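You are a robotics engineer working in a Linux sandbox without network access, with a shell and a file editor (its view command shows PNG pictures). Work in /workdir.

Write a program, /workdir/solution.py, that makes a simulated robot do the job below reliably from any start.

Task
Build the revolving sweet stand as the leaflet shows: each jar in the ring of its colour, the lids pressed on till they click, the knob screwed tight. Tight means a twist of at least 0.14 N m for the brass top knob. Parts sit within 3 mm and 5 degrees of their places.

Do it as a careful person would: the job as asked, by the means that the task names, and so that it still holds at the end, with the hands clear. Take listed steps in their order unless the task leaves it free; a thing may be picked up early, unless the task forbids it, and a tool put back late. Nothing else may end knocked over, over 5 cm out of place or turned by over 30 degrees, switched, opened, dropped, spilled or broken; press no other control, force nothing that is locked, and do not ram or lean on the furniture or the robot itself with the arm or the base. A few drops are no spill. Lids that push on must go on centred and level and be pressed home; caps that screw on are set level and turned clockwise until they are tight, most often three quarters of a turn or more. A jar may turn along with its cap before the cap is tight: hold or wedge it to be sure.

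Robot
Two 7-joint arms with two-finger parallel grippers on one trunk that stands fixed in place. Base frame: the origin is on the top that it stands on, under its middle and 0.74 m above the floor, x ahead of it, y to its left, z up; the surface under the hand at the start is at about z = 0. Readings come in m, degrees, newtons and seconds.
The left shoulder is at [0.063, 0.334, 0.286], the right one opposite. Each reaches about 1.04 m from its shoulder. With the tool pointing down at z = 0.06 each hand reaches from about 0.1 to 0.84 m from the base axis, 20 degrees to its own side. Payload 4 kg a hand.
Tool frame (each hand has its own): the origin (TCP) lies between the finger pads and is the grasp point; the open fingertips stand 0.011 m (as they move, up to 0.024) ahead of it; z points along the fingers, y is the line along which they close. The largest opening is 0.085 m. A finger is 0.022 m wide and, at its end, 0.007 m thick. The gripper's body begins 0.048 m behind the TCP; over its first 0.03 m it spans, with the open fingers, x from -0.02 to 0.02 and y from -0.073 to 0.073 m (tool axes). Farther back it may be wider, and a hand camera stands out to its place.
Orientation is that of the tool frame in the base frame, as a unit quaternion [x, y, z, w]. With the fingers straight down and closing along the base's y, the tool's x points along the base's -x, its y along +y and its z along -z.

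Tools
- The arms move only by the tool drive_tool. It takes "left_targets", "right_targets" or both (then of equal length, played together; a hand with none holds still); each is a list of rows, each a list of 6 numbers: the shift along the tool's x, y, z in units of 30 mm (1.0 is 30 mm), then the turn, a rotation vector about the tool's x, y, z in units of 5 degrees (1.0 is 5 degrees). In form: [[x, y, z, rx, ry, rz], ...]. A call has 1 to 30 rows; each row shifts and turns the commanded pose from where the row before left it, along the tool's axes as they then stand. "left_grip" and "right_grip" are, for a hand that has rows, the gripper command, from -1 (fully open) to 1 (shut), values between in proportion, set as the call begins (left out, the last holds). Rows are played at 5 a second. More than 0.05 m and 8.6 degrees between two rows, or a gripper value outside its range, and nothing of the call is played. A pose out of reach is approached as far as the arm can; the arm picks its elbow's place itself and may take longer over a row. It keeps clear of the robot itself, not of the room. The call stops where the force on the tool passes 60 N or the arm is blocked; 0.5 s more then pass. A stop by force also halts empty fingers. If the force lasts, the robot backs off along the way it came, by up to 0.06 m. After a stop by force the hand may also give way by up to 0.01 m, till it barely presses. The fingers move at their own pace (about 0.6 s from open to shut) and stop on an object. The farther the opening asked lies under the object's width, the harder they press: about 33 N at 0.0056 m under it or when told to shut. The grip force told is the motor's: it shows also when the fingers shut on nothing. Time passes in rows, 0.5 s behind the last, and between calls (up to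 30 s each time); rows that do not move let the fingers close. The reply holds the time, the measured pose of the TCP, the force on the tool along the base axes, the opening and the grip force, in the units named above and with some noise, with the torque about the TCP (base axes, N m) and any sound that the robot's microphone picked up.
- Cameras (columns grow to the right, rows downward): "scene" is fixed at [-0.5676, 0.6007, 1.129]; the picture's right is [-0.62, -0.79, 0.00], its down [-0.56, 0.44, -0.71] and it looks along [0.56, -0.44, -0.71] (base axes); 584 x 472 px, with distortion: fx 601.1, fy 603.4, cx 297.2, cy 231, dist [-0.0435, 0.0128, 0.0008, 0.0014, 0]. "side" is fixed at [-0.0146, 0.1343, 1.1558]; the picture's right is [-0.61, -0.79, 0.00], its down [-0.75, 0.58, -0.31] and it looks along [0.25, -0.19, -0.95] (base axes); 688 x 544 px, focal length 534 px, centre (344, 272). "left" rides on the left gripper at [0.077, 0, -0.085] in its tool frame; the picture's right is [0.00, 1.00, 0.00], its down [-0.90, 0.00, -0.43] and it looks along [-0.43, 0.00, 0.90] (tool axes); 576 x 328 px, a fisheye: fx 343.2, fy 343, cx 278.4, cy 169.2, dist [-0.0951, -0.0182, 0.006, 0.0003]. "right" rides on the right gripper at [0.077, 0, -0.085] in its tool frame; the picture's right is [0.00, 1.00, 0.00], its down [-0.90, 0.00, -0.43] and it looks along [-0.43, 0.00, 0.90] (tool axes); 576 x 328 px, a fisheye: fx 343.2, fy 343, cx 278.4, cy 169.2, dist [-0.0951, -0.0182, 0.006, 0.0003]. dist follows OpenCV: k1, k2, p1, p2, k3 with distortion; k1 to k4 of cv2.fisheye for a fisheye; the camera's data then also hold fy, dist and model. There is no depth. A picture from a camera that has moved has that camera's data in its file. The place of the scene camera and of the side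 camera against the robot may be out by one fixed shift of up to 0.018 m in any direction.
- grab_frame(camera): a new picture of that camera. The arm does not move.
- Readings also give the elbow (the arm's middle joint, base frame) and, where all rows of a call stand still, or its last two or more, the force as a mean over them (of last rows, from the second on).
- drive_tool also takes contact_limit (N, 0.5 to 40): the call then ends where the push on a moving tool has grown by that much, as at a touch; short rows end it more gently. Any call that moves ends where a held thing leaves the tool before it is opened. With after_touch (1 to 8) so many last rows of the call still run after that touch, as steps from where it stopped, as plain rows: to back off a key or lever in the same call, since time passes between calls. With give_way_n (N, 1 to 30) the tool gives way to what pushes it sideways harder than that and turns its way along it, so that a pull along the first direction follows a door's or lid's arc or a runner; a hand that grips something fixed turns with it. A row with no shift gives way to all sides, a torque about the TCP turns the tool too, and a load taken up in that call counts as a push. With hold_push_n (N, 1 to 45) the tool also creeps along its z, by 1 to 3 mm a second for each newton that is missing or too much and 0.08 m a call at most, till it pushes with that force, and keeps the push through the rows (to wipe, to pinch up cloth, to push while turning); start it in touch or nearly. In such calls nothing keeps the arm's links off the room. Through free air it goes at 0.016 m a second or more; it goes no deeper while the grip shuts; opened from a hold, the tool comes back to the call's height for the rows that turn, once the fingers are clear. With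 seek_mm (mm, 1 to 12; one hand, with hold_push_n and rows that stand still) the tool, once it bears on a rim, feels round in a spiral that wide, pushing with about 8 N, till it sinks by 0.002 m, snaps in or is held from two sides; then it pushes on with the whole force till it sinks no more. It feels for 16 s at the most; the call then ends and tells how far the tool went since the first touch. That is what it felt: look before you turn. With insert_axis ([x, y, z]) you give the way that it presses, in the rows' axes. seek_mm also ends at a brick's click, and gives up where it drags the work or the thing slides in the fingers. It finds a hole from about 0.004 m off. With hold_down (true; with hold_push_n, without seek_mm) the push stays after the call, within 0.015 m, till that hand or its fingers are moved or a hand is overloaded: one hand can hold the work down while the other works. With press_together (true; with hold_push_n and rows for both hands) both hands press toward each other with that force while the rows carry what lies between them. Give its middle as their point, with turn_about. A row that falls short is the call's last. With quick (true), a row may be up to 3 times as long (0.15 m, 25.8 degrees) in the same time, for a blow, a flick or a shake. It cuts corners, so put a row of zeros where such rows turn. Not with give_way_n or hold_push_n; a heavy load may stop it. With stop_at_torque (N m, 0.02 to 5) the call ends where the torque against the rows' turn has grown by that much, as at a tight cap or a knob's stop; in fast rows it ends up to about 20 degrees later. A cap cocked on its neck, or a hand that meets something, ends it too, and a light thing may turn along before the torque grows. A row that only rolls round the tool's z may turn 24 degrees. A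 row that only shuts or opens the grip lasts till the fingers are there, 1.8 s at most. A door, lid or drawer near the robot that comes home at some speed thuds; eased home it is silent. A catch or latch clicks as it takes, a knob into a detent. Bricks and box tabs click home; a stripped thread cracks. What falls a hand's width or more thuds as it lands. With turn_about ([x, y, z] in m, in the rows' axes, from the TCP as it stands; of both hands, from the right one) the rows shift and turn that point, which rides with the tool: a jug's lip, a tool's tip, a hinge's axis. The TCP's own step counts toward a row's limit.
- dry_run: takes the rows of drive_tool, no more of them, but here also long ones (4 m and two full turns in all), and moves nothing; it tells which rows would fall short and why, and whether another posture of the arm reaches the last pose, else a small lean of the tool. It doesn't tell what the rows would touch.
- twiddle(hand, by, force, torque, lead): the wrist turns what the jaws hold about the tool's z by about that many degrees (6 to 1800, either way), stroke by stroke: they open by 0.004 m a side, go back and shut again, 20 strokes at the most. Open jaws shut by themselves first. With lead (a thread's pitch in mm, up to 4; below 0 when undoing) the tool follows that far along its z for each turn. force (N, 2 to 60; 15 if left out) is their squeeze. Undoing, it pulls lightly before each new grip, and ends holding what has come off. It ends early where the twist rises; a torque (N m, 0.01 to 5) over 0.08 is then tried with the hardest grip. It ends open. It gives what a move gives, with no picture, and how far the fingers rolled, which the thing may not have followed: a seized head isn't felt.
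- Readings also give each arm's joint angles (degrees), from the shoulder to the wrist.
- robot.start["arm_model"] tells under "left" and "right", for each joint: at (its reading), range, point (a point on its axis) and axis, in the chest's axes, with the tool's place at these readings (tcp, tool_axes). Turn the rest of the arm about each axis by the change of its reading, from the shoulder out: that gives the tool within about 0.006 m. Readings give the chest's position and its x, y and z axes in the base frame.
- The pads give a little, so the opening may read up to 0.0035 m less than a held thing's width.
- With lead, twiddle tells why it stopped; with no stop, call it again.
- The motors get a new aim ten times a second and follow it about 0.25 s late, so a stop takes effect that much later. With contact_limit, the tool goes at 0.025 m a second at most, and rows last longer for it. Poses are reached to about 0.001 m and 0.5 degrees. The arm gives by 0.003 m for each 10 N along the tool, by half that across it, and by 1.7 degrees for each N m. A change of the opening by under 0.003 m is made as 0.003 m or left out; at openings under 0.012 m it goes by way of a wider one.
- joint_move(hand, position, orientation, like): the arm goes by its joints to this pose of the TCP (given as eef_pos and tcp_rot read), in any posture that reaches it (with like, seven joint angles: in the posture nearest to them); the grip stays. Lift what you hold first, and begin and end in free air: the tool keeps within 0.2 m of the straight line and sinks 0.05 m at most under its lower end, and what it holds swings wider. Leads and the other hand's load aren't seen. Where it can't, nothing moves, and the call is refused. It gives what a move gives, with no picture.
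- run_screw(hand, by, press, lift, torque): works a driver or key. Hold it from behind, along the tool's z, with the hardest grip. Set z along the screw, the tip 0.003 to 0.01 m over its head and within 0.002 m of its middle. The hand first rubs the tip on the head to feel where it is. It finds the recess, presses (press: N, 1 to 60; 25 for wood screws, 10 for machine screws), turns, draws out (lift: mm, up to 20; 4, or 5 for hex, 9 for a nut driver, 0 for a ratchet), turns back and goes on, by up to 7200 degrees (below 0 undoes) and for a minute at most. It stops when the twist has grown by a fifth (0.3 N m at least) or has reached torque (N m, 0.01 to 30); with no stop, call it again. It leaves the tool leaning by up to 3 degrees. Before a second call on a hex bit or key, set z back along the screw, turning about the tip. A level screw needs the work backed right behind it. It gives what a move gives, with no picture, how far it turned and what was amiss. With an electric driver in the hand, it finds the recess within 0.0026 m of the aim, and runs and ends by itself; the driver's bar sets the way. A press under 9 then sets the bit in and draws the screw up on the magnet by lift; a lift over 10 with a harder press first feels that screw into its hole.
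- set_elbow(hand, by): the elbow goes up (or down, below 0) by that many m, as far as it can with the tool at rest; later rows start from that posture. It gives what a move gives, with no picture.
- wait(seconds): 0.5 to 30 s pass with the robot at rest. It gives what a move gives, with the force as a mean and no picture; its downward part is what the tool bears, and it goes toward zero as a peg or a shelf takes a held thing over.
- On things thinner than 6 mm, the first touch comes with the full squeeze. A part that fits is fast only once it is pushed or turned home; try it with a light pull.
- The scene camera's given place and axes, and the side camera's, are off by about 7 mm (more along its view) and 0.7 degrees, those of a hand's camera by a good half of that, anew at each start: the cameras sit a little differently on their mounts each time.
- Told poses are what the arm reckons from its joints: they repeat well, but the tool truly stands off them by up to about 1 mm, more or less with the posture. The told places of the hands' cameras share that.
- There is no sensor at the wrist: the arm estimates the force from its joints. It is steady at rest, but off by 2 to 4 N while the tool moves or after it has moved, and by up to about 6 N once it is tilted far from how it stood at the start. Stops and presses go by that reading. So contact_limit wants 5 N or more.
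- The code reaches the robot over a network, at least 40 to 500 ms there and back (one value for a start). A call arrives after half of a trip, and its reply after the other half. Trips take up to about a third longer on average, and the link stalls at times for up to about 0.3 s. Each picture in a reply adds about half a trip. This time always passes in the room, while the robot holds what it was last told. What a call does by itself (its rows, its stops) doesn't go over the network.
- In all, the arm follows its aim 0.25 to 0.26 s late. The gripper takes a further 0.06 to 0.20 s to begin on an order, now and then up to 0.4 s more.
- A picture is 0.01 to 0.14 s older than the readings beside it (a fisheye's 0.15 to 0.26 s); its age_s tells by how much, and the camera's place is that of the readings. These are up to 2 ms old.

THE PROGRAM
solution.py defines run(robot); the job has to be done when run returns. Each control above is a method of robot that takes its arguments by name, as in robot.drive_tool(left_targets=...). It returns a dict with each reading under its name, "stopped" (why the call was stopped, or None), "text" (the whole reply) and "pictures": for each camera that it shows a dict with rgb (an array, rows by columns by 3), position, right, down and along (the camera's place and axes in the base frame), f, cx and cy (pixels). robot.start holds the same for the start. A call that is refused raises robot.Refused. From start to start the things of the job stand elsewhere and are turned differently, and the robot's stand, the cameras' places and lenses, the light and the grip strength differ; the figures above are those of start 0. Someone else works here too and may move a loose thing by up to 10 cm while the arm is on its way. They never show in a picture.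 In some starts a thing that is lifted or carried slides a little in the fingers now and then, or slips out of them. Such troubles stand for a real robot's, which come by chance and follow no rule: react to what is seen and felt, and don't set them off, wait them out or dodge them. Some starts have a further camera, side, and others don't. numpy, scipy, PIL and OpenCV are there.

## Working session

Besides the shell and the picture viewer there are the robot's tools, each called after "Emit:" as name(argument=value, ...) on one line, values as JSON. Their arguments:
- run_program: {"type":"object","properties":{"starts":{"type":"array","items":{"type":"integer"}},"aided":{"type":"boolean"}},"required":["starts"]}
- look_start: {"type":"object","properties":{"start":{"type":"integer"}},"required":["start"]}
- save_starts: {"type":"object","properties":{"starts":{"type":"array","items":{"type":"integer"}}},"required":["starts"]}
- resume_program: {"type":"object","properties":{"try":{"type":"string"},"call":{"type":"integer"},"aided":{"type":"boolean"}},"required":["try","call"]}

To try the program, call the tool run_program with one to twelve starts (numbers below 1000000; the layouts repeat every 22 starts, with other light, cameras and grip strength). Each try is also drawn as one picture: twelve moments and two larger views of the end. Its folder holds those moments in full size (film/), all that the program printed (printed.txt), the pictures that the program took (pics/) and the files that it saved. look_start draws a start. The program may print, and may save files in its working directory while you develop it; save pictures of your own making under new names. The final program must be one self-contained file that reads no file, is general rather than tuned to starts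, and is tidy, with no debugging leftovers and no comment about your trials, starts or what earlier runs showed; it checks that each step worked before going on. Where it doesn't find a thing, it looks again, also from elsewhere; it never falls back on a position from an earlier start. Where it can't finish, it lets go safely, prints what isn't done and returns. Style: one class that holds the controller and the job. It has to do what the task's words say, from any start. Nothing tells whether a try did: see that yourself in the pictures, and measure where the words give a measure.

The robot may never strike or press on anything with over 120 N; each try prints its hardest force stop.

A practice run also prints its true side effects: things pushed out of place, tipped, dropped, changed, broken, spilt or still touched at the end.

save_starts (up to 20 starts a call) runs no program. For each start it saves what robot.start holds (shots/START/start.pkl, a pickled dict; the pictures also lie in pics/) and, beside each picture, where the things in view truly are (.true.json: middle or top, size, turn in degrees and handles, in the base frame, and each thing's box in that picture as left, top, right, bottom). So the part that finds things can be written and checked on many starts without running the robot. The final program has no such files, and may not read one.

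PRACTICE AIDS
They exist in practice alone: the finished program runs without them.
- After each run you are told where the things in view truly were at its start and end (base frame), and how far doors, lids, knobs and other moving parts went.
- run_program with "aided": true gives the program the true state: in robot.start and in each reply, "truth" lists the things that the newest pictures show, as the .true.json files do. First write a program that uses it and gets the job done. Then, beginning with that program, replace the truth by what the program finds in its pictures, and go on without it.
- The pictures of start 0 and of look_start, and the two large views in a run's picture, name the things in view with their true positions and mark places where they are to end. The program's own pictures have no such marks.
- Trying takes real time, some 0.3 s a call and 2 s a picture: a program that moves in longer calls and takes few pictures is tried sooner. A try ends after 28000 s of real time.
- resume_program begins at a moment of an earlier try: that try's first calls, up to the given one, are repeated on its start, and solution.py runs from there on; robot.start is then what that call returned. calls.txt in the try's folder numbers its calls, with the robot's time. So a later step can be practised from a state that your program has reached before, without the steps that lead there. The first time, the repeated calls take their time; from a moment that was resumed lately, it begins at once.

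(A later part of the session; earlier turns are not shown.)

```bash
cd /workdir; cat src/a_head.py src/b_kin.py
```

```text
"""Builds the revolving sweet stand in the leaflet's order: washer, turntable, sign, knob, jars, lids.

Lengths are in metres and angles in radians, in the base frame unless a comment says otherwise.
"""
import itertools
from types import SimpleNamespace as Record

import cv2
import numpy as np
from scipy import ndimage
from scipy.optimize import least_squares
from scipy.spatial import Delaunay
from scipy.spatial.transform import Rotation, Slerp

HANDS = ("left", "right")
COLOURS = ("red", "green", "yellow", "brown")  # the rings, anticlockwise from above
UP = np.array([0.0, 0.0, 1.0])
DEG = np.pi / 180

SPINDLE_TOP, RING_CIRCLE = 0.182, 0.064
BOARD_TOP, PEG_ASIDE, PEG_SEAT = 0.010, 0.075, 0.018  # the board with the peg on which the washer comes
KNOB_PITCH, KNOB_TORQUE = 1.25, 0.26  # mm and N m

# body: upright cylinders (radius, from, to) over a part's underside. width: where it is gripped, at the height hold,
# with the pads reaching depth below that. seat: the underside's height when it is put on the stand, give or take slack.
# lifts: the heights to carry it at. tilts: leans of the tool in degrees; the washer and the turntable need one at which
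# the spindle passes beside the hand.
TILTS = (0, 15, -15, 30, -30, 45, -45, -58)
PARTS = {
    "foot": Record(body=[(0.075, 0, 0.012), (0.05, 0, 0.024), (0.025, 0, 0.030), (0.005, 0, SPINDLE_TOP)]),
    "washer": Record(body=[(0.016, 0, 0.004)], width=0.031, hold=0.002, depth=0.0075,
                     seat=0.030, slack=0.016, lifts=(0.205,), tilts=(40, -52)),
    "turntable": Record(body=[(0.098, 0, 0.016), (0.014, 0, 0.050)], width=0.028, hold=0.038, depth=0.018,
                        seat=0.034, slack=0.016, lifts=(0.21,), tilts=(40, -52)),
    "sign": Record(body=[(0.011, 0, 0.056), (0.027, 0.056, 0.085)], width=0.053, hold=0.072, depth=0.016,
                   seat=0.084, slack=0.016, lifts=(0.21,), tilts=TILTS),
    "knob": Record(body=[(0.014, 0, 0.022)], width=0.028, hold=0.010, depth=0.007,
                   seat=0.1775, slack=0.003, lifts=(0.205,), tilts=(0,)),
    "jar": Record(body=[(0.027, 0, 0.068), (0.023, 0, 0.082)], width=0.053, hold=0.055, depth=0.018,
                  seat=0.039, slack=0.005, lifts=(0.14, 0.215), tilts=TILTS),
    "lid": Record(body=[(0.026, 0, 0.011), (0.009, 0, 0.028)], width=0.017, hold=0.022, depth=0.007,
                  seat=0.114, slack=0.003, lifts=(0.165, 0.215), tilts=(0, 15, -15)),
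}

# How things look: round bodies, each as its corners (radius, height), its distance and its angle from the middle.
RING_PROFILE = ((0.0308, 0.0045), (0.0308, 0.0158), (0.0277, 0.0152))
PROFILES = {
    "foot": [(((0.075, 0.0003), (0.075, 0.0075)), 0, 0), (((0.005, 0.03), (0.005, 0.17)), 0, 0)],
    "washer": [(((0.0156, 0.0002), (0.0156, 0.0037), (0.0053, 0.004)), 0, 0)],
    "turntable": [(((0.098, 0), (0.098, 0.0045)), 0, 0), (((0.014, 0.005), (0.014, 0.05), (0.0055, 0.05)), 0, 0)]
    + [(RING_PROFILE, RING_CIRCLE, quarter * np.pi / 2) for quarter in range(4)],
    "sign": [(((0.0105, 0), (0.0105, 0.05), (0.0264, 0.057), (0.0264, 0.0835), (0.0052, 0.085)), 0, 0)],
    "knob": [(((0.014, 0.001), (0.014, 0.011), (0.0129, 0.015), (0.0112, 0.018), (0.007, 0.0212)), 0, 0)],
    "jar": [(((0.0243, 0.0015), (0.0265, 0.025), (0.0265, 0.0655), (0.0222, 0.0815)), 0, 0)],
    "lid": [(((0.026, 0), (0.026, 0.0098)), 0, 0), (((0.0088, 0.021), (0.0088, 0.0246), (0.006, 0.0278)), 0, 0)],
    "board": [(((0.004, BOARD_TOP), (0.004, 0.045)), PEG_ASIDE, 0)],
    "leaflet": [],
}
AROUND = ((1, 1), (1, -1), (-1, -1), (-1, 1), (1, 1))
CORNERS = {"board": [(0.105 * i, 0.033 * j, BOARD_TOP) for i, j in AROUND],
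           "leaflet": [(0.021 - 0.076 * i, 0.21 * j, 0.132 + 0.132 * i) for i, j in AROUND]}

# The trunk as upright cylinders (x, y, radius, from, to): its base, bracket, pole and head.
TRUNK = ([(0, 0, 0.053, 0, 0.09)] + [(x, 0, 0.04, 0.09, 0.135) for x in (-0.075, -0.02, 0.04)]
         + [(-0.266 * (z - 0.07), 0, 0.034, z, z + 0.1) for z in np.arange(0.12, 0.7, 0.1)]
         + [(-0.15, 0, 0.11, 0.75, 0.92)])
PARKED = np.array([0, -10, 0, 65, 0, 100, 0]) * DEG
SURVEY = np.array([[10, 0, 0, 70, 0, 105, 90], [10, 15, 0, 55, 0, 80, 0], [25, 0, 0, 65, 0, 105, 0],
                   [10, 0, 0, 70, 0, 105, -90]]) * DEG
TABLE = (-0.12, 1.05, -0.72, 0.72)  # bounds of the search: x from, x to, y from, y to
FULL_OPENING = 0.085


# ---------------------------------------------------------------- arms and clearances

def unit(vectors):
    return vectors / np.maximum(np.linalg.norm(vectors, axis=-1, keepdims=True), 1e-12)


def wrap(angle):
    return (angle + np.pi) % (2 * np.pi) - np.pi


def altered(record, **changes):
    return Record(**{**vars(record), **changes})


def level(angle):
    """Level unit vectors that point at these angles."""
    return np.stack([np.cos(angle), np.sin(angle), np.zeros(np.shape(angle))], -1)


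def tool_axes(heading, tilt):
    """Axes of a tool that points down, swung by tilt toward heading. With tilt > 0 the camera is underneath."""
    heading, tilt = np.broadcast_arrays(heading, tilt)
    ahead, cos, sin = level(heading), np.cos(tilt)[..., None], np.sin(tilt)[..., None]
    return np.stack([-cos * ahead - sin * UP, np.cross(UP, ahead), sin * ahead - cos * UP], -1)


def make_arm(model, chest):
    arm = Record(at=np.array(model["at"]) * DEG, range=np.array(model["range"]) * DEG,
                 point=np.array(model["point"]) + chest, axis=unit(np.array(model["axis"])),
                 tcp=np.array(model["tcp"]) + chest, tool=Rotation.from_matrix(np.array(model["tool_axes"]).T))
    arm.cross = [np.cross(np.eye(3), axis) for axis in arm.axis]
    points, axes, tcp, _ = forward(arm, np.zeros(7))
    arm.shoulder = np.append(points[0, :2], points[1, 2])
    arm.lengths = np.diff([points[1, 2], points[3, 2], points[5, 2], tcp[2]])
    arm.signs = np.sign(axes.sum(1))
    return arm


def forward(arm, joints):
    """Points and axes of the joints, the TCP and the tool's axes at these joint angles."""
    turn, shift, points, axes = np.zeros(joints.shape[:-1] + (3, 3)) + np.eye(3), 0, [], []
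    for i, cross in enumerate(arm.cross):
        points.append(turn @ arm.point[i] + shift)
        axes.append(turn @ arm.axis[i])
        angle = (joints[..., i] - arm.at[i])[..., None, None]
        turn = turn @ (np.eye(3) + np.sin(angle) * cross + (1 - np.cos(angle)) * (cross @ cross))
        shift = points[-1] - turn @ arm.point[i]
    return np.stack(points, -2), np.stack(axes, -2), turn @ arm.tcp + shift, turn @ arm.tool.as_matrix()


def postures(arm, tcp, axes, swivel, flip):
    """Joint angles for tool poses, with the elbow swung out by swivel and the wrist bent by flip (+1 or -1)."""
    def zyz(m, side):
        return [np.arctan2(side * m[..., 1, 2], side * m[..., 0, 2]), side * np.arccos(np.clip(m[..., 2, 2], -1, 1)),
                np.arctan2(side * m[..., 2, 1], -side * m[..., 2, 0])]

    upper, fore, hand = arm.lengths
    wrist = tcp - hand * axes[..., 2] - arm.shoulder
    span = np.clip(np.linalg.norm(wrist, axis=-1), upper - fore + 1e-3, upper + fore - 1e-4)
    along = unit(wrist)
    above = unit(UP - along[..., 2:] * along)
    out = np.cos(swivel)[..., None] * above + np.sin(swivel)[..., None] * np.cross(along, above)
    lift = np.arccos((upper ** 2 + span ** 2 - fore ** 2) / (2 * upper * span))[..., None]
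    first = np.cos(lift) * along + np.sin(lift) * out
    second = unit(span[..., None] * along - upper * first)
    hinge = unit(np.cross(first, second))
    frames = [np.stack([np.cross(hinge, link), hinge, link], -1) for link in (first, second)]
    side = np.where((first * along)[..., :2].sum(-1) < 0, -1, 1)
    angles = (zyz(frames[0], side) + [np.arccos((first * second).sum(-1))]
              + zyz(np.swapaxes(frames[1], -1, -2) @ (axes * [-1, -1, 1]), flip))
    return np.stack(angles, -1) * arm.signs


def follow(arm, joints, tcps, axes):
    """Joint angles along tool paths (path, step, ...), moved by least joint motion as the robot does it.

    Also gives each path's worst miss of a pose.
    """
    route, miss = [], 0
    for step in range(tcps.shape[1]):
        for _ in range(3):
            points, spins, tcp, tool = forward(arm, joints)
            error = np.concatenate([tcps[:, step] - tcp, np.cross(tool, axes[:, step], axis=1).sum(2) / 2], 1)
            rates = np.concatenate([np.cross(spins, tcp[:, None] - points), spins], 2)
            gram = np.swapaxes(rates, 1, 2) @ rates + 2e-4 * np.eye(6)
            joints = joints + np.clip(rates @ np.linalg.solve(gram, error[..., None]), -0.4, 0.4)[..., 0]
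        route.append(joints)
        miss = np.maximum(miss, np.linalg.norm(error[:, :3], axis=1))
    return np.stack(route, 1), miss


def joint_room(arm, joints):
    """Least angle to a joint's end. The elbow's folded end counts less, since reach near the base depends on it."""
    room = np.minimum(joints - arm.range[:, 0], (arm.range[:, 1] - joints) * [1, 1, 1, 2, 1, 1, 1])
    return room.min(-1)


def fingertip(opening):
    """How far the fingertips stand ahead of the TCP."""
    return np.sqrt(0.0575 ** 2 - (opening / 2 - 0.0057) ** 2) - 0.033


def grip_point(part, tilt):
    """The point of the tool, in its own axes, that holds the part when the tool leans by tilt."""
    sin = np.abs(np.sin(tilt))
    aside = np.clip(0.011 - part.depth / (2 * sin + 1e-9), 0, 0.011)
    back = (part.depth - (0.011 - aside) * sin) / np.cos(tilt)
    return np.stack([np.sign(tilt) * aside, 0 * aside, fingertip(part.width) - back], -1)


def hand_balls(opening):
    """Balls (x, y, z, radius) that cover a hand, in the tool's axes. The first eight are the pads."""
    half, tip, shut = opening / 2, fingertip(opening), FULL_OPENING - opening
    root, knuckle = np.array([half + 0.014, tip - 0.05]), np.array([0.058 - 0.1 * shut, 0.28 * shut - 0.087])
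    sides = list(itertools.product((-1, 1), (-1, 1)))
    balls = [(0.005 * i, j * (half + 0.006), tip - back, 0.007) for back in (0.006, 0.024) for i, j in sides]
    balls += [(0.007 * i, j * y, z, 0.014) for y, z in (root, (root + knuckle) / 2, knuckle) for i, j in sides]
    balls += [(0, y, z, 0.02) for y, z in ((-0.012, -0.069), (0.012, -0.069), (-0.025, -0.092), (0.025, -0.092))]
    balls += [(0, 0, -z, 0.041) for z in (0.13, 0.165, 0.205, 0.245)] + [(0, 0, -z, 0.052) for z in (0.28, 0.31)]
    balls += [(-0.045, y, z, 0.014) for y in (-0.008, 0.008) for z in (-0.094, -0.113)]
    balls += [(0.081, 0, -0.101, 0.021)] + [(0.06, y, -0.156, 0.021) for y in (-0.03, 0, 0.03)]
    return np.array(balls)


def carried_balls(part):
    """Balls that cover a part, about its grip point."""
    balls = []
    for radius, low, high in part.body:
        if radius > 0.04:
            balls += [(*(level(a) * (radius - 0.012) + UP * (low + high) / 2), 0.016) for a in np.arange(16) * np.pi / 8]
        else:
            rise = min(radius * 0.6, (high - low) / 2)
            balls += [(0, 0, z, radius * 1.1) for z in (low + rise, high - rise)]
    return np.array(balls) - [0, 0, part.hold, 0]


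def placed(balls, tcp, axes):
    return tcp[..., None, :] + balls[:, :3] @ np.swapaxes(axes, -1, -2)


def link_balls(points):
    """Centres of balls along the upper arm and the forearm."""
    shares = np.array([0.25, 0.5, 0.75, 1.0])[:, None]
    shoulder, elbow, wrist = (points[..., i, None, :] for i in (1, 3, 5))
    return np.concatenate([shoulder + shares * (elbow - shoulder), elbow + 0.8 * shares * (wrist - elbow)], -2)


def gaps(centres, radii, room, far=0.13):
    """Free distance from each ball to the cylinders and the flat-faced solids of a room, up to far."""
    x, y, z = np.ascontiguousarray(np.moveaxis(centres, -1, 0), np.float32)
    gap = np.full(x.shape, far, np.float32)
    least, most = (f([x, y, z], axis=tuple(range(1, x.ndim + 1)), initial=i) for f, i in ((np.min, 9), (np.max, -9)))
    cx, cy, radius, low, high = room.cylinders.T
    apart = np.maximum(np.column_stack([cx - radius, cy - radius, low]) - most,
                       least - np.column_stack([cx + radius, cy + radius, high]))
    for cx, cy, radius, low, high in room.cylinders[apart.max(1) < far].tolist():
        aside, over = np.sqrt((x - cx) ** 2 + (y - cy) ** 2) - radius, np.maximum(low - z, z - high)
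        outside = np.sqrt(np.maximum(aside, 0) ** 2 + np.maximum(over, 0) ** 2)
        gap = np.minimum(gap, outside + np.minimum(np.maximum(aside, over), 0))
    for faces in room.solids:
        gap = np.minimum(gap, np.max([a * x + b * y + c * z + d for a, b, c, d in faces.tolist()], axis=0))
    return gap - radii


def hand_gap(balls, tcp, axes, room):
    """Least free distance round a hand. The pads may come down to the table, the rest may not."""
    centres = placed(balls, tcp, axes)
    return np.minimum(gaps(centres, balls[:, 3], room).min(-1), (centres[..., 2] - balls[:, 3])[..., 8:].min(-1))


def arm_gap(arm, joints, room):
    """Least free distance round an arm's links, and between its hand and its own upper arm."""
    points, _, tcp, axes = forward(arm, joints)
    links, hand = link_balls(points), hand_balls(FULL_OPENING)[8:]
    own = np.linalg.norm(placed(hand, tcp, axes)[..., None, :] - links[..., None, :3, :], axis=-1).min(-1) - hand[:, 3]
    links = links[..., 1:, :]
    return np.minimum(np.minimum(gaps(links, 0.05, room), links[..., 2] - 0.05).min(-1), own.min(-1) - 0.055)


def faces_of(thing):
    """The faces (normal, offset) of the board, or of the wedge that the leaflet and its prop fill."""
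    front, side = level(thing.yaw), level(thing.yaw + np.pi / 2)
    if thing.kind == "board":
        normals = np.array([front, side, -front, -side, UP])
        points = normals * np.array([0.105, 0.033, 0.105, 0.033, BOARD_TOP])[:, None]
    else:
        normals = np.array([0.866 * front + 0.5 * UP, side, -0.988 * front + 0.15 * UP, -side, UP])
        points = np.array([0.1 * front, 0.212 * side, -0.105 * front, -0.212 * side, 0.268 * UP])
    return np.column_stack([normals, -(normals * (thing.at + points)).sum(1)])


def cylinders_of(thing):
    """A thing as upright cylinders (x, y, radius, from, to); of the board, its pegs."""
    if thing.kind == "board":
        return [(*(thing.at + aside * level(thing.yaw))[:2], 0.006, 0, top)
                for aside, top in ((PEG_ASIDE, 0.046), (-PEG_ASIDE, PEG_SEAT))]
    body = PARTS[thing.kind].body if thing.kind in PARTS else []
    return [(*thing.at[:2], radius, thing.at[2] + low, thing.at[2] + high) for radius, low, high in body]


def swing(shoulder, start, end, steps):
    """Points from start to end that curve round the shoulder where the straight way would pass close to it."""
    shares = np.linspace(0, 1, steps + 1)[1:, None]
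    points = start[..., None, :] + shares * (end - start)[..., None, :]
    ends = [np.linalg.norm((p - shoulder)[..., :2], axis=-1) for p in (start, end)]
    flat = (points - shoulder) * [1, 1, 0]
    short = np.minimum(np.minimum(*ends), 0.33)[..., None] - np.linalg.norm(flat, axis=-1)
    return points + unit(flat) * np.maximum(short, 0)[..., None]


def arm_cylinders(arm, joints, with_hand=True):
    """An arm and its base as upright cylinders."""
    points, _, tcp, axes = forward(arm, joints)
    centres = np.vstack([link_balls(points), tcp - np.outer([0.03, 0.1, 0.17, 0.24, 0.31] * with_hand, axes[:, 2])])
    return [(x, y, 0.065, z - 0.06, z + 0.06) for x, y, z in centres] + [(*points[0, :2], 0.05, 0, 0.34)]
```

```bash
cd /workdir; cat src/c_plan.py
```

```text
# ---------------------------------------------------------------- planning a pick and a carry

def worry(value, least, ample):
    """Cost of a margin: nothing when it is ample, rising as it shrinks, endless under the least."""
    return np.where(value < least, np.inf, 3 * np.maximum(1 - value / ample, 0) ** 2)


def posture_cost(arm, joints):
    """Cost of standing near a joint's end, with a straight wrist or with a stretched elbow."""
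    return (worry(joint_room(arm, joints), 4 * DEG, 28 * DEG) + 0.3 * worry(np.abs(joints[..., 5]), 0, 25 * DEG)
            + 0.5 * worry(joints[..., 3], 14 * DEG, 40 * DEG))


def best_postures(arm, tcp, axes, room, keep=1):
    """The best few postures for each tool pose, and their costs."""
    swivel, flip = (v.ravel() for v in np.meshgrid(np.array([0, 15, -15, 32, -32, 55, -55]) * DEG, (1, -1)))
    joints = postures(arm, tcp[:, None], axes[:, None], swivel, flip)
    span = np.linalg.norm(tcp - arm.lengths[2] * axes[..., 2] - arm.shoulder, axis=-1)
    cost = posture_cost(arm, joints) + 0.6 * np.abs(swivel) + np.where(span > arm.lengths[:2].sum(), np.inf, 0)[:, None]
    fine = np.isfinite(cost)
    cost[fine] += worry(arm_gap(arm, joints[fine], room), 0.008, 0.04)
    order = np.argsort(cost, axis=1)[:, :keep]
    return np.take_along_axis(joints, order[..., None], 1), np.take_along_axis(cost, order, 1)


def line(start, end, steps):
    return start[..., None, :] + np.linspace(0, 1, steps + 1)[1:, None] * (end - start)[..., None, :]


def at_height(points, height):
    return points + UP * np.asarray(height - points[..., 2])[..., None]


def approach(tcp, axes):
    """Where a hand waits over a grasp, and where it takes its close look."""
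    look = tcp - 0.05 * axes[..., 2] + 0.012 * UP
    return at_height(look, np.maximum(look[..., 2], 0.23)), look


def grasp_offset(part, heading, tilt):
    """From a part's underside to the TCP of the hand that holds it."""
    return part.hold * UP - (tool_axes(heading, tilt) @ grip_point(part, tilt)[..., None])[..., 0]


def jaw_opening(part, picking):
    return min(part.width + (0.022 if picking else 0.012), FULL_OPENING)


def grasp_gap(part, tcp, axes, room, picking):
    """Least free distance round an open hand on its way to or from a part."""
    path = tcp[..., None, :] + np.array([0.004, 0.025, 0.05, 0.075, 0.1, 0.13])[:, None] * UP
    if picking:
        above, look = approach(tcp, axes)
        path = np.concatenate([path, line(tcp, look, 3), line(look, above, 4)], -2)
    return hand_gap(hand_balls(jaw_opening(part, picking)), path, axes[..., None, :, :], room).min(-1)


def ends(arm, part, spots, tilts, room, picking):
    """All ways to have the hand at a part that stands at one of the spots, with their costs."""
    spot, tilt, heading = (v.ravel() for v in np.meshgrid(np.arange(len(spots)), np.array(tilts) * DEG,
                                                          np.arange(24) * 15 * DEG))
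    tcp, axes, keep = spots[spot] + grasp_offset(part, heading, tilt), tool_axes(heading, tilt), 1 + picking
    cost = worry(grasp_gap(part, tcp, axes, room, picking), 0.003, 0.022) + 0.5 * np.abs(tilt)
    index = np.flatnonzero(np.isfinite(cost))
    joints, strain = best_postures(arm, tcp[index], axes[index], room, keep)
    index, cost = np.repeat(index, keep), (cost[index, None] + strain).ravel()
    fine = np.isfinite(cost)
    index = index[fine]
    return Record(spot=spot[index], tilt=tilt[index], heading=heading[index], tcp=tcp[index], cost=cost[fine],
                  joints=joints.reshape(-1, 7)[fine])


def carry_path(arm, start, end, height, heading, turn, tilt):
    """TCPs and axes of carries: up to the height, round by turn, and down. Step 4 is the top, step 20 the hover."""
    top, hover = at_height(start, np.maximum(height, start[..., 2])), at_height(end, height)
    tcps = np.concatenate([line(start, top, 5), swing(arm.shoulder, top, hover, 16), line(hover, end, 4)], -2)
    shares = np.concatenate([np.zeros(5), np.linspace(0, 1, 17)[1:], np.ones(4)])
    return tcps, tool_axes(heading[..., None] + turn[..., None] * shares, tilt[..., None])


def route_cost(arm, joints, tcps, axes):
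    """Cost of the arm's postures along tool paths that begin at these joint angles, and the postures."""
    route, miss = follow(arm, joints, tcps, axes)
    jump = np.abs(np.diff(route, axis=1)).max((1, 2))
    cost = (worry(joint_room(arm, route).min(1), 4 * DEG, 25 * DEG) + worry(50 * DEG - jump, 0, 30 * DEG)
            + posture_cost(arm, route[:, -1]))
    return np.where(miss > 0.002, np.inf, cost), route


def plan_carries(arm, part, starts, finishes, lifts, room, most=12):
    """Carries from one of the starts to one of the finishes at the same tilt."""
    first, last = np.nonzero(np.abs(starts.tilt[:, None] - finishes.tilt) < 1e-3)
    pair, lift, round_about = (v.ravel() for v in np.meshgrid(np.arange(len(first)), lifts, (False, True)))
    first, last = first[pair], last[pair]
    bearings = [np.arctan2(*(p - arm.shoulder)[:, 1::-1].T) for p in (starts.tcp[first], finishes.tcp[last])]
    sweep = wrap(bearings[1] - bearings[0])
    twist = wrap(finishes.heading[last] - starts.heading[first] - sweep)
    twist -= round_about * np.sign(twist) * 2 * np.pi
    cost = starts.cost[first] + finishes.cost[last] + 0.2 * np.abs(twist) + 4 * (lift - min(lifts))
    chance = np.random.default_rng(0).exponential(size=len(cost))
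    index = np.argsort(np.log(chance) + 2.5 * cost)[:25 * most]  # the cheap ones, with some variety
    if not len(index):
        return []
    first, last, turn = first[index], last[index], (twist + sweep)[index]
    start, end, tilt, heading = starts.tcp[first], finishes.tcp[last], starts.tilt[first], starts.heading[first]
    height = np.maximum(lift[index] + grasp_offset(part, heading, tilt)[:, 2], end[:, 2] + 0.01)
    tcps, axes = carry_path(arm, start, end, height, heading, turn, tilt)
    strain, route = route_cost(arm, starts.joints[first], tcps, axes)
    cost, plans, load = cost[index] + strain, [], carried_balls(part)
    for i in np.argsort(cost):
        if not np.isfinite(cost[i]) or len(plans) >= most:
            break
        centres = (tcps[i] + axes[i] @ grip_point(part, tilt[i]))[4:21, None] + load[:, :3]
        gap = min(hand_gap(hand_balls(part.width), tcps[i, 2:22], axes[i, 2:22], room).min(),
                  gaps(centres, load[:, 3], room).min() + 0.008, arm_gap(arm, route[i], room).min() - 0.004)
        if gap > 0.004:
            plans.append(Record(cost=cost[i] + worry(gap, 0, 0.02), source=starts.spot[first[i]], start=start[i],
                                joints=starts.joints[first[i]], tilt=tilt[i], heading=heading[i], turn=turn[i],
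                                tcps=tcps[i], axes=axes[i], spot=finishes.spot[last[i]], finishes=finishes, lifts=lifts))
    return plans


def steady(arm, joints, tcps):
    """The postures along a path on which the tool keeps the axes that it has at these joint angles."""
    axes = np.broadcast_to(forward(arm, joints)[3], (1, len(tcps), 3, 3))
    return follow(arm, joints[None], tcps[None], axes)[0][0]


def posture_gap(arm, joints, room):
    """Least free distance round a whole arm with an open, empty hand."""
    _, _, tcp, axes = forward(arm, joints)
    return np.minimum(np.minimum(hand_gap(hand_balls(FULL_OPENING), tcp, axes, room), tcp[..., 2] - 0.06),
                      arm_gap(arm, joints, room) + 0.015)


def stations(arm, joints):
    """Postures over a posture: drawn in toward the parked one, or with the tool lifted straight up."""
    tcp = forward(arm, joints)[2]
    drawn_in = joints + np.array([0, 0.3, 0.6, 1])[:, None] * (PARKED - joints) * [0, 1, 1, 1, 1, 1, 0]
    return np.vstack([drawn_in, steady(arm, joints, line(tcp, tcp + 0.24 * UP, 6))[1::2]])


def plain_ways(arm, ways):
    """Which ways joint_move takes straight: the tool points down at each stop, and neither strays nor sinks between."""
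    _, _, stops, axes = forward(arm, ways)
    tcps, begins, chords = forward(arm, line(ways[:, :-1], ways[:, 1:], 8))[2], stops[:, :-1], np.diff(stops, axis=1)
    strays = np.linalg.norm(np.cross(tcps - begins[:, :, None], unit(chords)[:, :, None]), axis=-1).max((1, 2))
    sinks = (np.minimum(begins, stops[:, 1:])[..., 2] - tcps[..., 2].min(2)).max(1)
    given = (ways[:, 1:3] == ways[:, ::3]).all(2)
    sound = (axes[..., 2, 2] < -0.25) & (joint_room(arm, ways) > 6 * DEG) & (np.abs(ways[..., 5]) > 15 * DEG)
    return (strays < 0.18) & (sinks < 0.04) & (sound[:, 1:3] | given).all(1)


def plan_transits(arm, start, goal, room, random):
    """Ways of three joint moves from one posture to another, the safest first."""
    pairs = np.array(list(itertools.product(stations(arm, start), stations(arm, goal))))
    others = random.choice(pairs, 400)
    others += random.uniform(0, 0.4, (400, 2, 1)) * (others[:, ::-1] - others)
    others += random.normal(size=others.shape) * random.uniform(0, 25 * DEG, (400, 1, 1))
    ways = np.array([[start, *pair, goal] for pair in np.vstack([pairs, others])])
    ways = ways[plain_ways(arm, ways)]
    legs = np.abs(np.diff(ways, axis=1)).max(2)
    ample, found = min(posture_gap(arm, np.array([start, goal]), room).min(), 0.05), []
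    for way in ways[np.argsort((legs + 0.3 * (legs > 0)).sum(1))]:
        route = np.concatenate([line(a, b, 1 + int(np.abs(b - a).max() / (4 * DEG))) for a, b in zip(way, way[1:])])
        away = np.minimum(np.abs(route - start).max(1), np.abs(route - goal).max(1))
        short = (np.minimum(ample - 0.003 + 0.06 * away, 0.045) - posture_gap(arm, route, room)).max()
        if short < 0.025 and ample - short > 0.004:
            found.append((max(short, 0), way))
        if sum(short == 0 for short, _ in found) >= 4:
            break
    return [way for _, way in sorted(found, key=lambda pair: pair[0])]


def viewpoints(arm, mount, point, distance, room):
    """Postures in which a hand's camera has a clear view down on a point, with their costs and the camera's places."""
    tilt, heading = (v.ravel() for v in np.meshgrid(np.array([-50, -30, -10, 10, 25]) * DEG, np.arange(12) * 30 * DEG))
    axes = tool_axes(heading, tilt)
    eyes = point - distance * axes @ mount[1][:, 2]
    joints, cost = (v[:, 0] for v in best_postures(arm, eyes - axes @ mount[0], axes, room))
    posts = room.cylinders[room.cylinders[:, 4] > 0.25]
    blocked = [hidden(eye, point + 0.05 * level(np.arange(4) * np.pi / 2), posts).mean() for eye in eyes]
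    cost = cost + worry(posture_gap(arm, joints, room), 0.025, 0.06) + 2 * np.abs(tilt + 0.2) + 8 * np.array(blocked)
    return [view for view in zip(cost, joints, eyes) if np.isfinite(view[0])]
```

```bash
cd /workdir; cat src/d_see.py
```

```text
# ---------------------------------------------------------------- pictures

def ramp(values, *stops):
    """Rises from 0 to 1 between the first two stops, and falls again between the next two."""
    return np.interp(values, stops, (0, 1, 1, 0)[:len(stops)]).astype(np.float32)


def blur(image, sigma):
    return cv2.GaussianBlur(image, (0, 0), sigma)


def project(view, points):
    """Pixels of points in a fisheye picture."""
    x, y, z = np.moveaxis(np.float32(points - view.eye) @ np.float32(view.axes), -1, 0)
    aside = np.sqrt(x * x + y * y) + 1e-9
    angle = np.arctan2(aside, z)
    scale = angle / aside * np.polyval(view.lens, np.minimum(angle, 1.2) ** 2)
    return np.stack([x * scale * view.focus[0] + view.middle[0], y * scale * view.focus[1] + view.middle[1]], -1)


def sample(image, pixels):
    """An image's values at a table of pixels; nothing outside the picture."""
    return cv2.remap(image, np.float32(pixels), None, cv2.INTER_LINEAR)


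def told_mount(picture, tcp, tool):
    """A hand camera's place and axes in its tool's frame, as they are told."""
    axes = Rotation.from_matrix(np.array([picture["right"], picture["down"], picture["along"]]).T).as_matrix()
    return tool.T @ (picture["position"] - tcp), tool.T @ axes


def make_view(hand, picture, tcp, tool, opening, machine):
    """A picture with the pose of the hand that took it, and with the robot's own body as cylinders."""
    return Record(hand=hand, rgb=np.float32(picture["rgb"]), tcp=tcp, tool=tool, opening=opening, machine=machine,
                  focus=(float(picture["f"]), float(picture["fy"])), middle=(float(picture["cx"]), float(picture["cy"])),
                  lens=np.float32([*picture["dist"][::-1], 1]))


def aim(view, mount):
    """Places a view's camera on its mount, and finds the pixels that are clear of the robot."""
    view.eye, view.axes = view.tcp + view.tool @ mount[0], view.tool @ mount[1]
    view.clear = np.ones(view.rgb.shape[:2], np.float32)
    balls, cube = hand_balls(view.opening), list(itertools.product((-1, 1), repeat=3))
    for side, (first, last) in itertools.product((-1, 1), ((0, 8), (4, 16), (12, 20))):
        piece = balls[first:last][balls[first:last, 1] * side > 0]
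        paint(view, view.tcp + (piece[:, None, :3] + 0.9 * piece[:, None, 3:] * cube).reshape(-1, 3) @ view.tool.T)
    view.clear = blank([view], view.machine)[0].clear


def table_colour(view):
    """The colour of the bare table in a view from high above it."""
    x, y = np.meshgrid(np.arange(0.08, 0.6, 0.01), np.arange(-0.38, 0.38, 0.01))
    colours = sample(view.rgb, project(view, np.dstack([x, y, 0 * x]))).reshape(-1, 3)
    colours = colours[colours.min(1) > 0]
    colours = colours[colours.min(1) >= np.percentile(colours.min(1), 45)]
    colour = np.median(colours[colours.max(1) <= max(250, np.percentile(colours.max(1), 15))], axis=0)
    return colour / colour.mean()


def edge_field(rgb):
    """Edges as the cosine and sine of twice their normal's angle, about 1 long whatever their contrast."""
    smooth = blur(np.sqrt(rgb), 0.7)
    dx, dy = (cv2.Scharr(smooth, cv2.CV_32F, i, 1 - i) / 32 for i in (1, 0))
    xx, yy, xy = (dx * dx).sum(2), (dy * dy).sum(2), (dx * dy).sum(2)
    grain = np.percentile(np.append((xx + yy)[rgb[..., 0] > 0], 0), 40)
    return np.float32(np.dstack([xx - yy, 2 * xy]) / (2 * blur(xx + yy, 2.5) + 8 * grain + 2e-4)[..., None])


def develop(view, white):
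    """Adds to a view its tints, each from 0 to 1, and its edges with their directions."""
    rgb = view.rgb / (1 + (white - 1) * (1 - ramp(view.rgb.min(2), 215, 250))[..., None])
    hue, saturation, value = cv2.split(cv2.cvtColor(blur(np.float32(rgb), 0.6), cv2.COLOR_RGB2HSV))
    hue, plain = (hue + 90) % 360 - 90, value[(saturation < 0.15) & (value > 0.5 * np.percentile(value, 90))]
    value = value / (np.median(plain) if plain.size else 200)
    red = ramp(hue, -20, -10, 6, 12) * ramp(saturation, 0.22, 0.4) * ramp(value, 0.15, 0.3)
    view.tints = {"red": red,
                  "green": ramp(hue, 85, 100, 140, 155) * ramp(saturation, 0.2, 0.35) * ramp(value, 0.1, 0.2),
                  "yellow": ramp(hue, 31, 37, 65, 80) * ramp(saturation, 0.12, 0.35) * ramp(value, 0.15, 0.3),
                  "brown": ramp(hue, -4, 4, 25, 31) * ramp(saturation, 0.1, 0.2) * ramp(-value, -0.75, -0.58) * (1 - red),
                  "wood": ramp(hue, 12, 19, 31, 36) * ramp(saturation, 0.15, 0.27) * ramp(value, 0.3, 0.45),
                  "pale": ramp(-saturation, -0.24, -0.14) * ramp(value, 0.4, 0.6)}
    view.edges = edge_field(view.rgb)
    view.tints["edge"] = np.minimum(np.linalg.norm(view.edges, axis=2) * 1.5, 1)


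def paint(view, points):
    """Marks what lies within the outline of a cloud of points as not clear."""
    if (unit(points - view.eye) @ view.axes[:, 2]).min() > 0.1:
        cv2.fillConvexPoly(view.clear, cv2.convexHull(np.int32(project(view, points).round())), 0)


def blank(views, cylinders, margin=0.003):
    """Copies of views in which these cylinders are blanked out."""
    views = [altered(view, clear=view.clear.copy()) for view in views]
    around = level(np.arange(16) * np.pi / 8)
    for x, y, radius, low, high in cylinders:
        points = np.vstack([(radius + margin) * around + (x, y, z) for z in (low, high)])
        for view in views:
            paint(view, points)
    return views


# ---------------------------------------------------------------- finding things

def top_view(views, xs, ys, tint, height):
    """A tint on a level plane, summed over the views that see each place, and the sum of their weights."""
    x, y = np.meshgrid(xs, ys)
    points, total, weights = np.dstack([x, y, np.full(x.shape, height)]), 0, 0
    for view in views:
        pixels, rays = project(view, points), view.eye - points
        weight = sample(view.clear, pixels) * np.float32(rays[..., 2] ** 2 / (rays * rays).sum(2))
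        values = edge_field(sample(view.rgb, pixels)) if tint == "rim" else sample(view.tints[tint], pixels)[..., None]
        total, weights = total + weight[..., None] * values, weights + weight
    return total, weights


def mark_shares(mark, step, total, weights):
    """For each place of a top view, the share of a mark round it that shows the tint. A rim has to run round it."""
    x, y = np.meshgrid(*[np.arange(-int(mark.radii[1] / step) - 1, int(mark.radii[1] / step) + 2)] * 2)
    radius, angle = np.hypot(x, y) - np.array(mark.radii)[:, None, None] / step, 2 * np.arctan2(y, x)
    kernel = ramp(radius[0], -0.5, 0.5) * ramp(-radius[1], -0.5, 0.5)
    kernel /= kernel.sum()
    factors = (np.cos(angle), np.sin(angle)) if mark.tint == "rim" else (1,)
    total = sum(cv2.filter2D(total[..., i], -1, kernel * factor) for i, factor in enumerate(factors))
    return (total + 0.01 + 0.05 * (mark.weight < 0)) / (cv2.filter2D(weights, -1, kernel) + 0.1)


def vacant(xs, ys, like, room):
    """The places of a top view where a room has space for a thing to stand."""
    x, y = np.meshgrid(xs, ys)
    free = gaps(np.dstack([x, y, np.full(x.shape, like.at[2] + 0.003)]), 0, room) > 0
    radius = PARTS[like.kind].body[0][0] if like.kind in PARTS else 0
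    return ndimage.distance_transform_edt(np.pad(free, 1))[1:-1, 1:-1] * (xs[1] - xs[0]) > max(radius - 0.005, 0)


def spot(views, like, room, bounds, step, yaws, count):
    """Copies of a thing at the vacant places within bounds that best fit its marks, with their scores."""
    marks, base = marks_of(like.kind, like.colour), like.at[2]
    rim = max(np.hypot(*mark.offset) + mark.radii[1] for mark in marks)
    xs, ys = (np.arange(low - rim, high + rim, step) for low, high in (bounds[:2], bounds[2:]))
    planes, maps = {}, {}
    for mark in marks:
        if (plane := (mark.tint, mark.height)) not in planes:
            planes[plane] = top_view(views, xs, ys, mark.tint, base + mark.height)
        if plane + mark.radii not in maps:
            maps[plane + mark.radii] = mark_shares(mark, step, *planes[plane])
    best, turns = np.zeros((2, len(ys), len(xs)), np.float32)
    for yaw in yaws:
        score = 1
        for mark in marks:
            share = maps[(mark.tint, mark.height) + mark.radii]
            shift = np.round(mark.offset @ level(yaw + np.array([0, np.pi / 2]))[:, :2] / step).astype(int)
            share = np.roll(share, -shift[::-1], (0, 1))
            score = score * (np.maximum(share if mark.weight > 0 else 1 - share, 0.02) ** abs(mark.weight))
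        best, turns = np.maximum(best, score), np.where(score > best, yaw, turns)
    best = best ** (1 / sum(abs(mark.weight) for mark in marks))
    best *= np.outer((ys >= bounds[2]) & (ys <= bounds[3]), (xs >= bounds[0]) & (xs <= bounds[1])) * vacant(xs, ys, like, room)
    found = []
    for _ in range(count):
        row, column = np.unravel_index(best.argmax(), best.shape)
        found.append(altered(like, at=np.array([xs[column], ys[row], base]), yaw=float(turns[row, column]),
                             score=float(best[row, column])))
        best[np.hypot(xs - xs[column], ys[:, None] - ys[row]) < 0.035] = 0
    return found


def hidden(eye, points, cylinders):
    """Which points lie in or behind one of the cylinders."""
    rays, cylinders = (eye - points)[:, None], np.reshape(cylinders, (-1, 5))
    apart = points[:, None, :2] - cylinders[:, :2]
    shares = np.sort(np.clip((cylinders[:, 3:] - points[:, None, 2:]) / (rays[..., 2:] + 1e-9), 0, 1), axis=2)
    nearest = -(apart * rays[..., :2]).sum(2) / ((rays[..., :2] ** 2).sum(2) + 1e-12)
    nearest = np.clip(nearest, shares[..., 0], shares[..., 1])
    inside = np.linalg.norm(apart + nearest[..., None] * rays[..., :2], axis=2) < cylinders[:, 2]
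    return (inside & (shares[..., 1] > shares[..., 0])).any(1)


def contour(view, profile, centre, outline):
    """Points and directions along the rims and the two flanks of an upright round body, or along its outline only."""
    rims = [(radius, angle, height) for radius, height in profile
            for angle in np.linspace(0, 2 * np.pi, int(20 + 900 * radius), endpoint=False)]
    radii, angles, heights = np.array(rims).T
    points, directions = centre + radii[:, None] * level(angles) + heights[:, None] * UP, level(angles + np.pi / 2)
    if outline:
        index = cv2.convexHull(project(view, points), returnPoints=False)[:, 0]
        points, directions = points[index], directions[index]
    ray = view.eye - centre
    for (radius, low), (next_radius, high) in zip(profile, profile[1:]):
        if radius == next_radius and (count := int((high - low) * np.hypot(*unit(ray)[:2]) / 0.003)):
            angles = np.arctan2(ray[1], ray[0]) + np.array([-1, 1]) * np.arccos(min(radius / np.hypot(*ray[:2]), 1))
            heights = low + (np.arange(count) + 0.5) / count * (high - low)
            points = np.vstack([points, *(centre + radius * level(angles)[:, None] + heights[:, None] * UP)])
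            directions = np.vstack([directions, np.tile(UP, (2 * count, 1))])
    return points, directions


def edge_fit(view, points, directions, moved):
    """How well a view's edges run along lines, summed over the lines' points, for each moved copy of them."""
    dx, dy = unit(project(view, points + 0.001 * directions) - project(view, points)).T
    edges = sample(view.edges, project(view, moved))
    return edges[..., 0] @ (dy * dy - dx * dx) - edges[..., 1] @ (2 * dx * dy)


def climb(measure, spans, step):
    """The changes within spans at which measure is highest, found on ever finer grids, and that measure."""
    best, spans = np.zeros(len(spans)), np.array(spans, float)
    counts = np.clip(np.ceil(spans / step), 3, 12 if np.count_nonzero(spans) > 2 else 40).astype(int) * (spans > 0)
    for _ in range(3):
        steps = [np.linspace(-span, span, 2 * count + 1) for span, count in zip(spans, counts)]
        changes = best + np.stack(np.meshgrid(*steps), -1).reshape(-1, len(spans))
        scores = np.concatenate([measure(some) for some in np.array_split(changes, 1 + len(changes) // 800)])
        best, spans, counts = changes[scores.argmax()], spans / np.maximum(counts, 1), np.minimum(counts, 3)
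    return best, scores.max()


def round_bodies(thing):
    """The profiles of which a thing is made, each with its place."""
    return [(profile, thing.at + aside * level(thing.yaw + angle)) for profile, aside, angle in PROFILES[thing.kind]]


def cores(things):
    """Cylinders that lie just inside things."""
    return [(*at[:2], min(radius, next_radius) - 0.0007, at[2] + low + 0.0005, at[2] + high - 0.0005)
            for thing in things for profile, at in round_bodies(thing)
            for (radius, low), (next_radius, high) in zip(profile, profile[1:]) if high > low + 0.001]


def straight_edges(corners, spacing):
    """Points and directions along a chain of corners."""
    lines = [line(a, b, int(np.linalg.norm(b - a) / spacing))[:-1] for a, b in zip(corners, corners[1:])]
    return np.vstack(lines), np.vstack([0 * points + unit(points[-1] - points[0]) for points in lines])


def visible_edges(view, thing, cylinders):
    """Points and directions along the edges of a thing that a view shows, and how many points face it in all."""
    pieces = [contour(view, profile, at, thing.kind in ("foot", "knob", "jar")) for profile, at in round_bodies(thing)]
    if thing.kind in CORNERS:
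        turn = Rotation.from_rotvec(thing.yaw * UP)
        pieces.append(straight_edges(thing.at + turn.apply(CORNERS[thing.kind]), 0.005))
    points, directions = (np.vstack(arrays) for arrays in zip(*pieces))
    facing = ~hidden(view.eye, points, cores([thing]))
    shown = facing & (sample(view.clear, project(view, points[None]))[0] > 0.99) & ~hidden(view.eye, points, cylinders)
    return points[shown], directions[shown], facing.sum()


def settle(views, thing, cylinders, reach, turn=0.0, riders=()):
    """A copy of a thing, shifted and turned to where its edges and those of its riders fit the views best.

    Its fit tells how well they do, from 0 to about 1, and its share how much of them the best view shows.
    """
    edges, share = [], 0.0
    for view in views:
        points, directions, counts = zip(*(visible_edges(view, piece, cylinders) for piece in (thing, *riders)))
        if (count := sum(map(len, points))) >= 8:
            edges.append((view, np.vstack(points), np.vstack(directions)))
            share = max(share, count / sum(counts))
    if not edges:
        return altered(thing, fit=0.0, share=0.0)

    def measure(changes):
        total, angle = 0, changes[:, -1, None, None] / RING_CIRCLE
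        for view, points, directions in edges:
            moved = points + changes[:, None] * [1, 1, 0]
            if turn:
                arms = (points - thing.at) * [1, 1, 0]
                moved += (np.cos(angle) - 1) * arms + np.sin(angle) * np.cross(UP, arms)
            total = total + edge_fit(view, points, directions, moved)
        return total

    step = min(1.3 * np.linalg.norm(points - view.eye, axis=1).mean() / view.focus[0] for view, points, _ in edges)
    change, total = climb(measure, (reach, reach, turn * RING_CIRCLE), step)
    return altered(thing, at=thing.at + change * [1, 1, 0], yaw=thing.yaw + change[2] / RING_CIRCLE,
                   fit=total / sum(len(points) for _, points, _ in edges), share=share)


def pad_edges(view, side):
    """Points and directions along the outline of a finger's pad."""
    inner, tip = side * view.opening / 2, fingertip(view.opening) - 0.0007
    outer = inner + side * 0.0072
    corners = np.array([(0.0105, outer, tip - 0.015), (0.0105, outer, tip), (0.0105, inner, tip),
                        (-0.0105, inner, tip), (-0.0105, inner, tip - 0.02)])
    return straight_edges(view.tcp + corners @ view.tool.T, 0.0008)


def calibrate(views, mounts, told, things, reach):
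    """Finds how the cameras sit on their mounts, from the pads nearby and from things that several views show."""
    rays = []  # the view, the direction in its camera's axes, the point, the thing's number and the likely error
    for view in views:
        for side in (-1, 1):
            points, directions = pad_edges(view, side)
            shift, _ = climb(lambda shifts: edge_fit(view, points, directions, points + (shifts @ view.tool.T)[:, None]),
                             (reach, reach, 0), 0.0004)
            middle = points.mean(0)
            rays.append((view, unit(middle + view.tool @ shift - view.eye) @ view.axes, middle, -1, 0.0004))
        for number, thing in enumerate(things):
            seen = settle([view], thing, cores(other for other in things if other is not thing), reach)
            if seen.fit > 0.3 and seen.share > 0.6:
                rise = UP * (0.08 if thing.kind == "sign" else 0.01)
                rays.append((view, unit(seen.at + rise - view.eye) @ view.axes, thing.at + rise, number, 0.001))

    def mounted(guess):
        return {hand: (told[hand][0] + 0.005 * error[:3], told[hand][1] @ Rotation.from_rotvec(0.008 * error[3:]).as_matrix())
                for hand, error in zip(HANDS, guess[:12].reshape(2, 6))}

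    def misses(guess):
        trial, shifts = mounted(guess), np.pad(0.01 * guess[12:].reshape(-1, 2), ((0, 1), (0, 1)))
        return np.concatenate([0.7 * guess] + [
            np.cross(trial[view.hand][1] @ ray, (point + shifts[number] - view.tcp) @ view.tool - trial[view.hand][0]) / error
            for view, ray, point, number, error in rays])

    guess = least_squares(misses, np.zeros(12 + 2 * len(things)), loss="soft_l1", max_nfev=25).x
    mounts.update(mounted(guess))
    for thing, shift in zip(things, 0.01 * guess[12:].reshape(-1, 2)):
        thing.at = thing.at + np.append(shift, 0)
    for view in views:
        aim(view, mounts[view.hand])


def mark(tint, height, radius, weight=1, hole=-1, offset=(0, 0)):
    """A level disc or ring on a thing that shows a tint, or with a weight under 0 doesn't show it."""
    return Record(tint=tint, height=height, radii=(hole, radius), weight=weight, offset=np.array(offset))


def marks_of(kind, colour):
    """The marks by which a kind of thing is known."""
    if kind == "foot":
        return [mark("red", 0.012, 0.064, 2), mark("red", 0.012, 0.072, hole=0.055), mark("pale", 0.012, 0.1, hole=0.084)]
    if kind == "turntable":
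        offsets = RING_CIRCLE * level(np.arange(4) * np.pi / 2)[:, :2]
        return ([mark(tint, 0.011, 0.028, offset=offset) for tint, offset in zip(COLOURS, offsets)]
                + [mark("pale", 0.011, 0.028)])
    if kind == "board":
        return ([mark("wood", 0.01, 0.03, offset=(along, 0)) for along in (-0.075, -0.025, 0.025, 0.075)]
                + [mark("wood", 0.01, 0.03, -1, offset=offset) for offset in
                   ((0.135, 0), (-0.135, 0), *itertools.product((-0.06, 0.06), (-0.063, 0.063)))])
    if kind == "leaflet":
        print_on = [("red", -0.151, 0.175, 0.01, 1), ("red", -0.05, 0.174, 0.014, 1), ("pale", -0.05, 0.11, 0.018, -1),
                    ("pale", -0.1, 0.035, 0.018, -1), ("edge", 0.1, 0.038, 0.02, 1), ("pale", 0.1, 0.038, 0.02, 1),
                    ("pale", 0.15, 0.11, 0.02, 1), ("pale", -0.17, 0.035, 0.018, 1), ("edge", 0.01, 0.035, 0.018, -1)]
        return [mark(tint, height, radius, weight, offset=(0.097 - 0.577 * height, aside))
                for tint, aside, height, radius, weight in print_on]
    if kind == "sign":
        return [mark("red", 0.085, 0.025, 2, 0.008), mark("red", 0.085, 0.04, -1, 0.03), mark("edge", 0.085, 0.02, -1, 0.011),
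                mark("edge", 0.085, 0.029, 1, 0.024), mark("pale", 0.085, 0.06, 0.5, 0.04)]
    if kind == "jar":
        return [mark(colour, 0.052, 0.021), mark(colour, 0.012, 0.02), mark(colour, 0.035, 0.045, -1, 0.03),
                mark("edge", 0.052, 0.021), mark("pale", 0.035, 0.06, 1, 0.04)]
    if kind == "lid":
        return [mark("rim", 0.0098, 0.0273, 2, 0.0247), mark("rim", 0.026, 0.0095, 1, 0.005), mark("pale", 0.01, 0.03, 2),
                mark("edge", 0.01, 0.044, -1, 0.034)]
    height, radius, hole = (0.012, 0.013, -1) if kind == "knob" else (0.004, 0.015, 0.006)
    return [mark("yellow", height, radius, 2, hole), mark("yellow", height, 0.028, -2, 0.018),
            mark("brown", height, 0.05, -1, 0.03)]


def unseen(kind, colour=None):
    """A thing that is yet to be found. The foot is where the stand is built, so it counts as fitted."""
    return Record(kind=kind, colour=colour, at=np.array([0.3, 0.0, 0.0]), yaw=0.0, fitted=kind == "foot")


def name_of(thing):
    return f"{thing.colour} {thing.kind}" if thing.colour else thing.kind


def merit(found):
    return found.score + found.fit


def around(point, reach):
    return point[0] - reach, point[0] + reach, point[1] - reach, point[1] + reach


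def search(views, like, others, room, bounds):
    """Things like this one, standing as high, that the views show within bounds. Other known things are blanked out."""
    middle = np.array([np.mean(bounds[:2]), np.mean(bounds[2:]), 0])
    near = bounds[1] - bounds[0] < 0.3 and min(np.linalg.norm(view.eye - middle) for view in views) < 0.5
    yaws = np.arange(0, 2 * np.pi, 3 * DEG) if like.kind in ("turntable", "board", "leaflet") else (0.0,)
    others = cores(other for other in others if other.kind != "board")
    places = spot(blank(views, others, 0.004), like, room, bounds, 0.002 if near else 0.004, yaws, 3 if near else 6)
    return [settle(views, place, others, 0.006, 4 * DEG * (len(yaws) > 1)) for place in places if place.score > 0.4]
```

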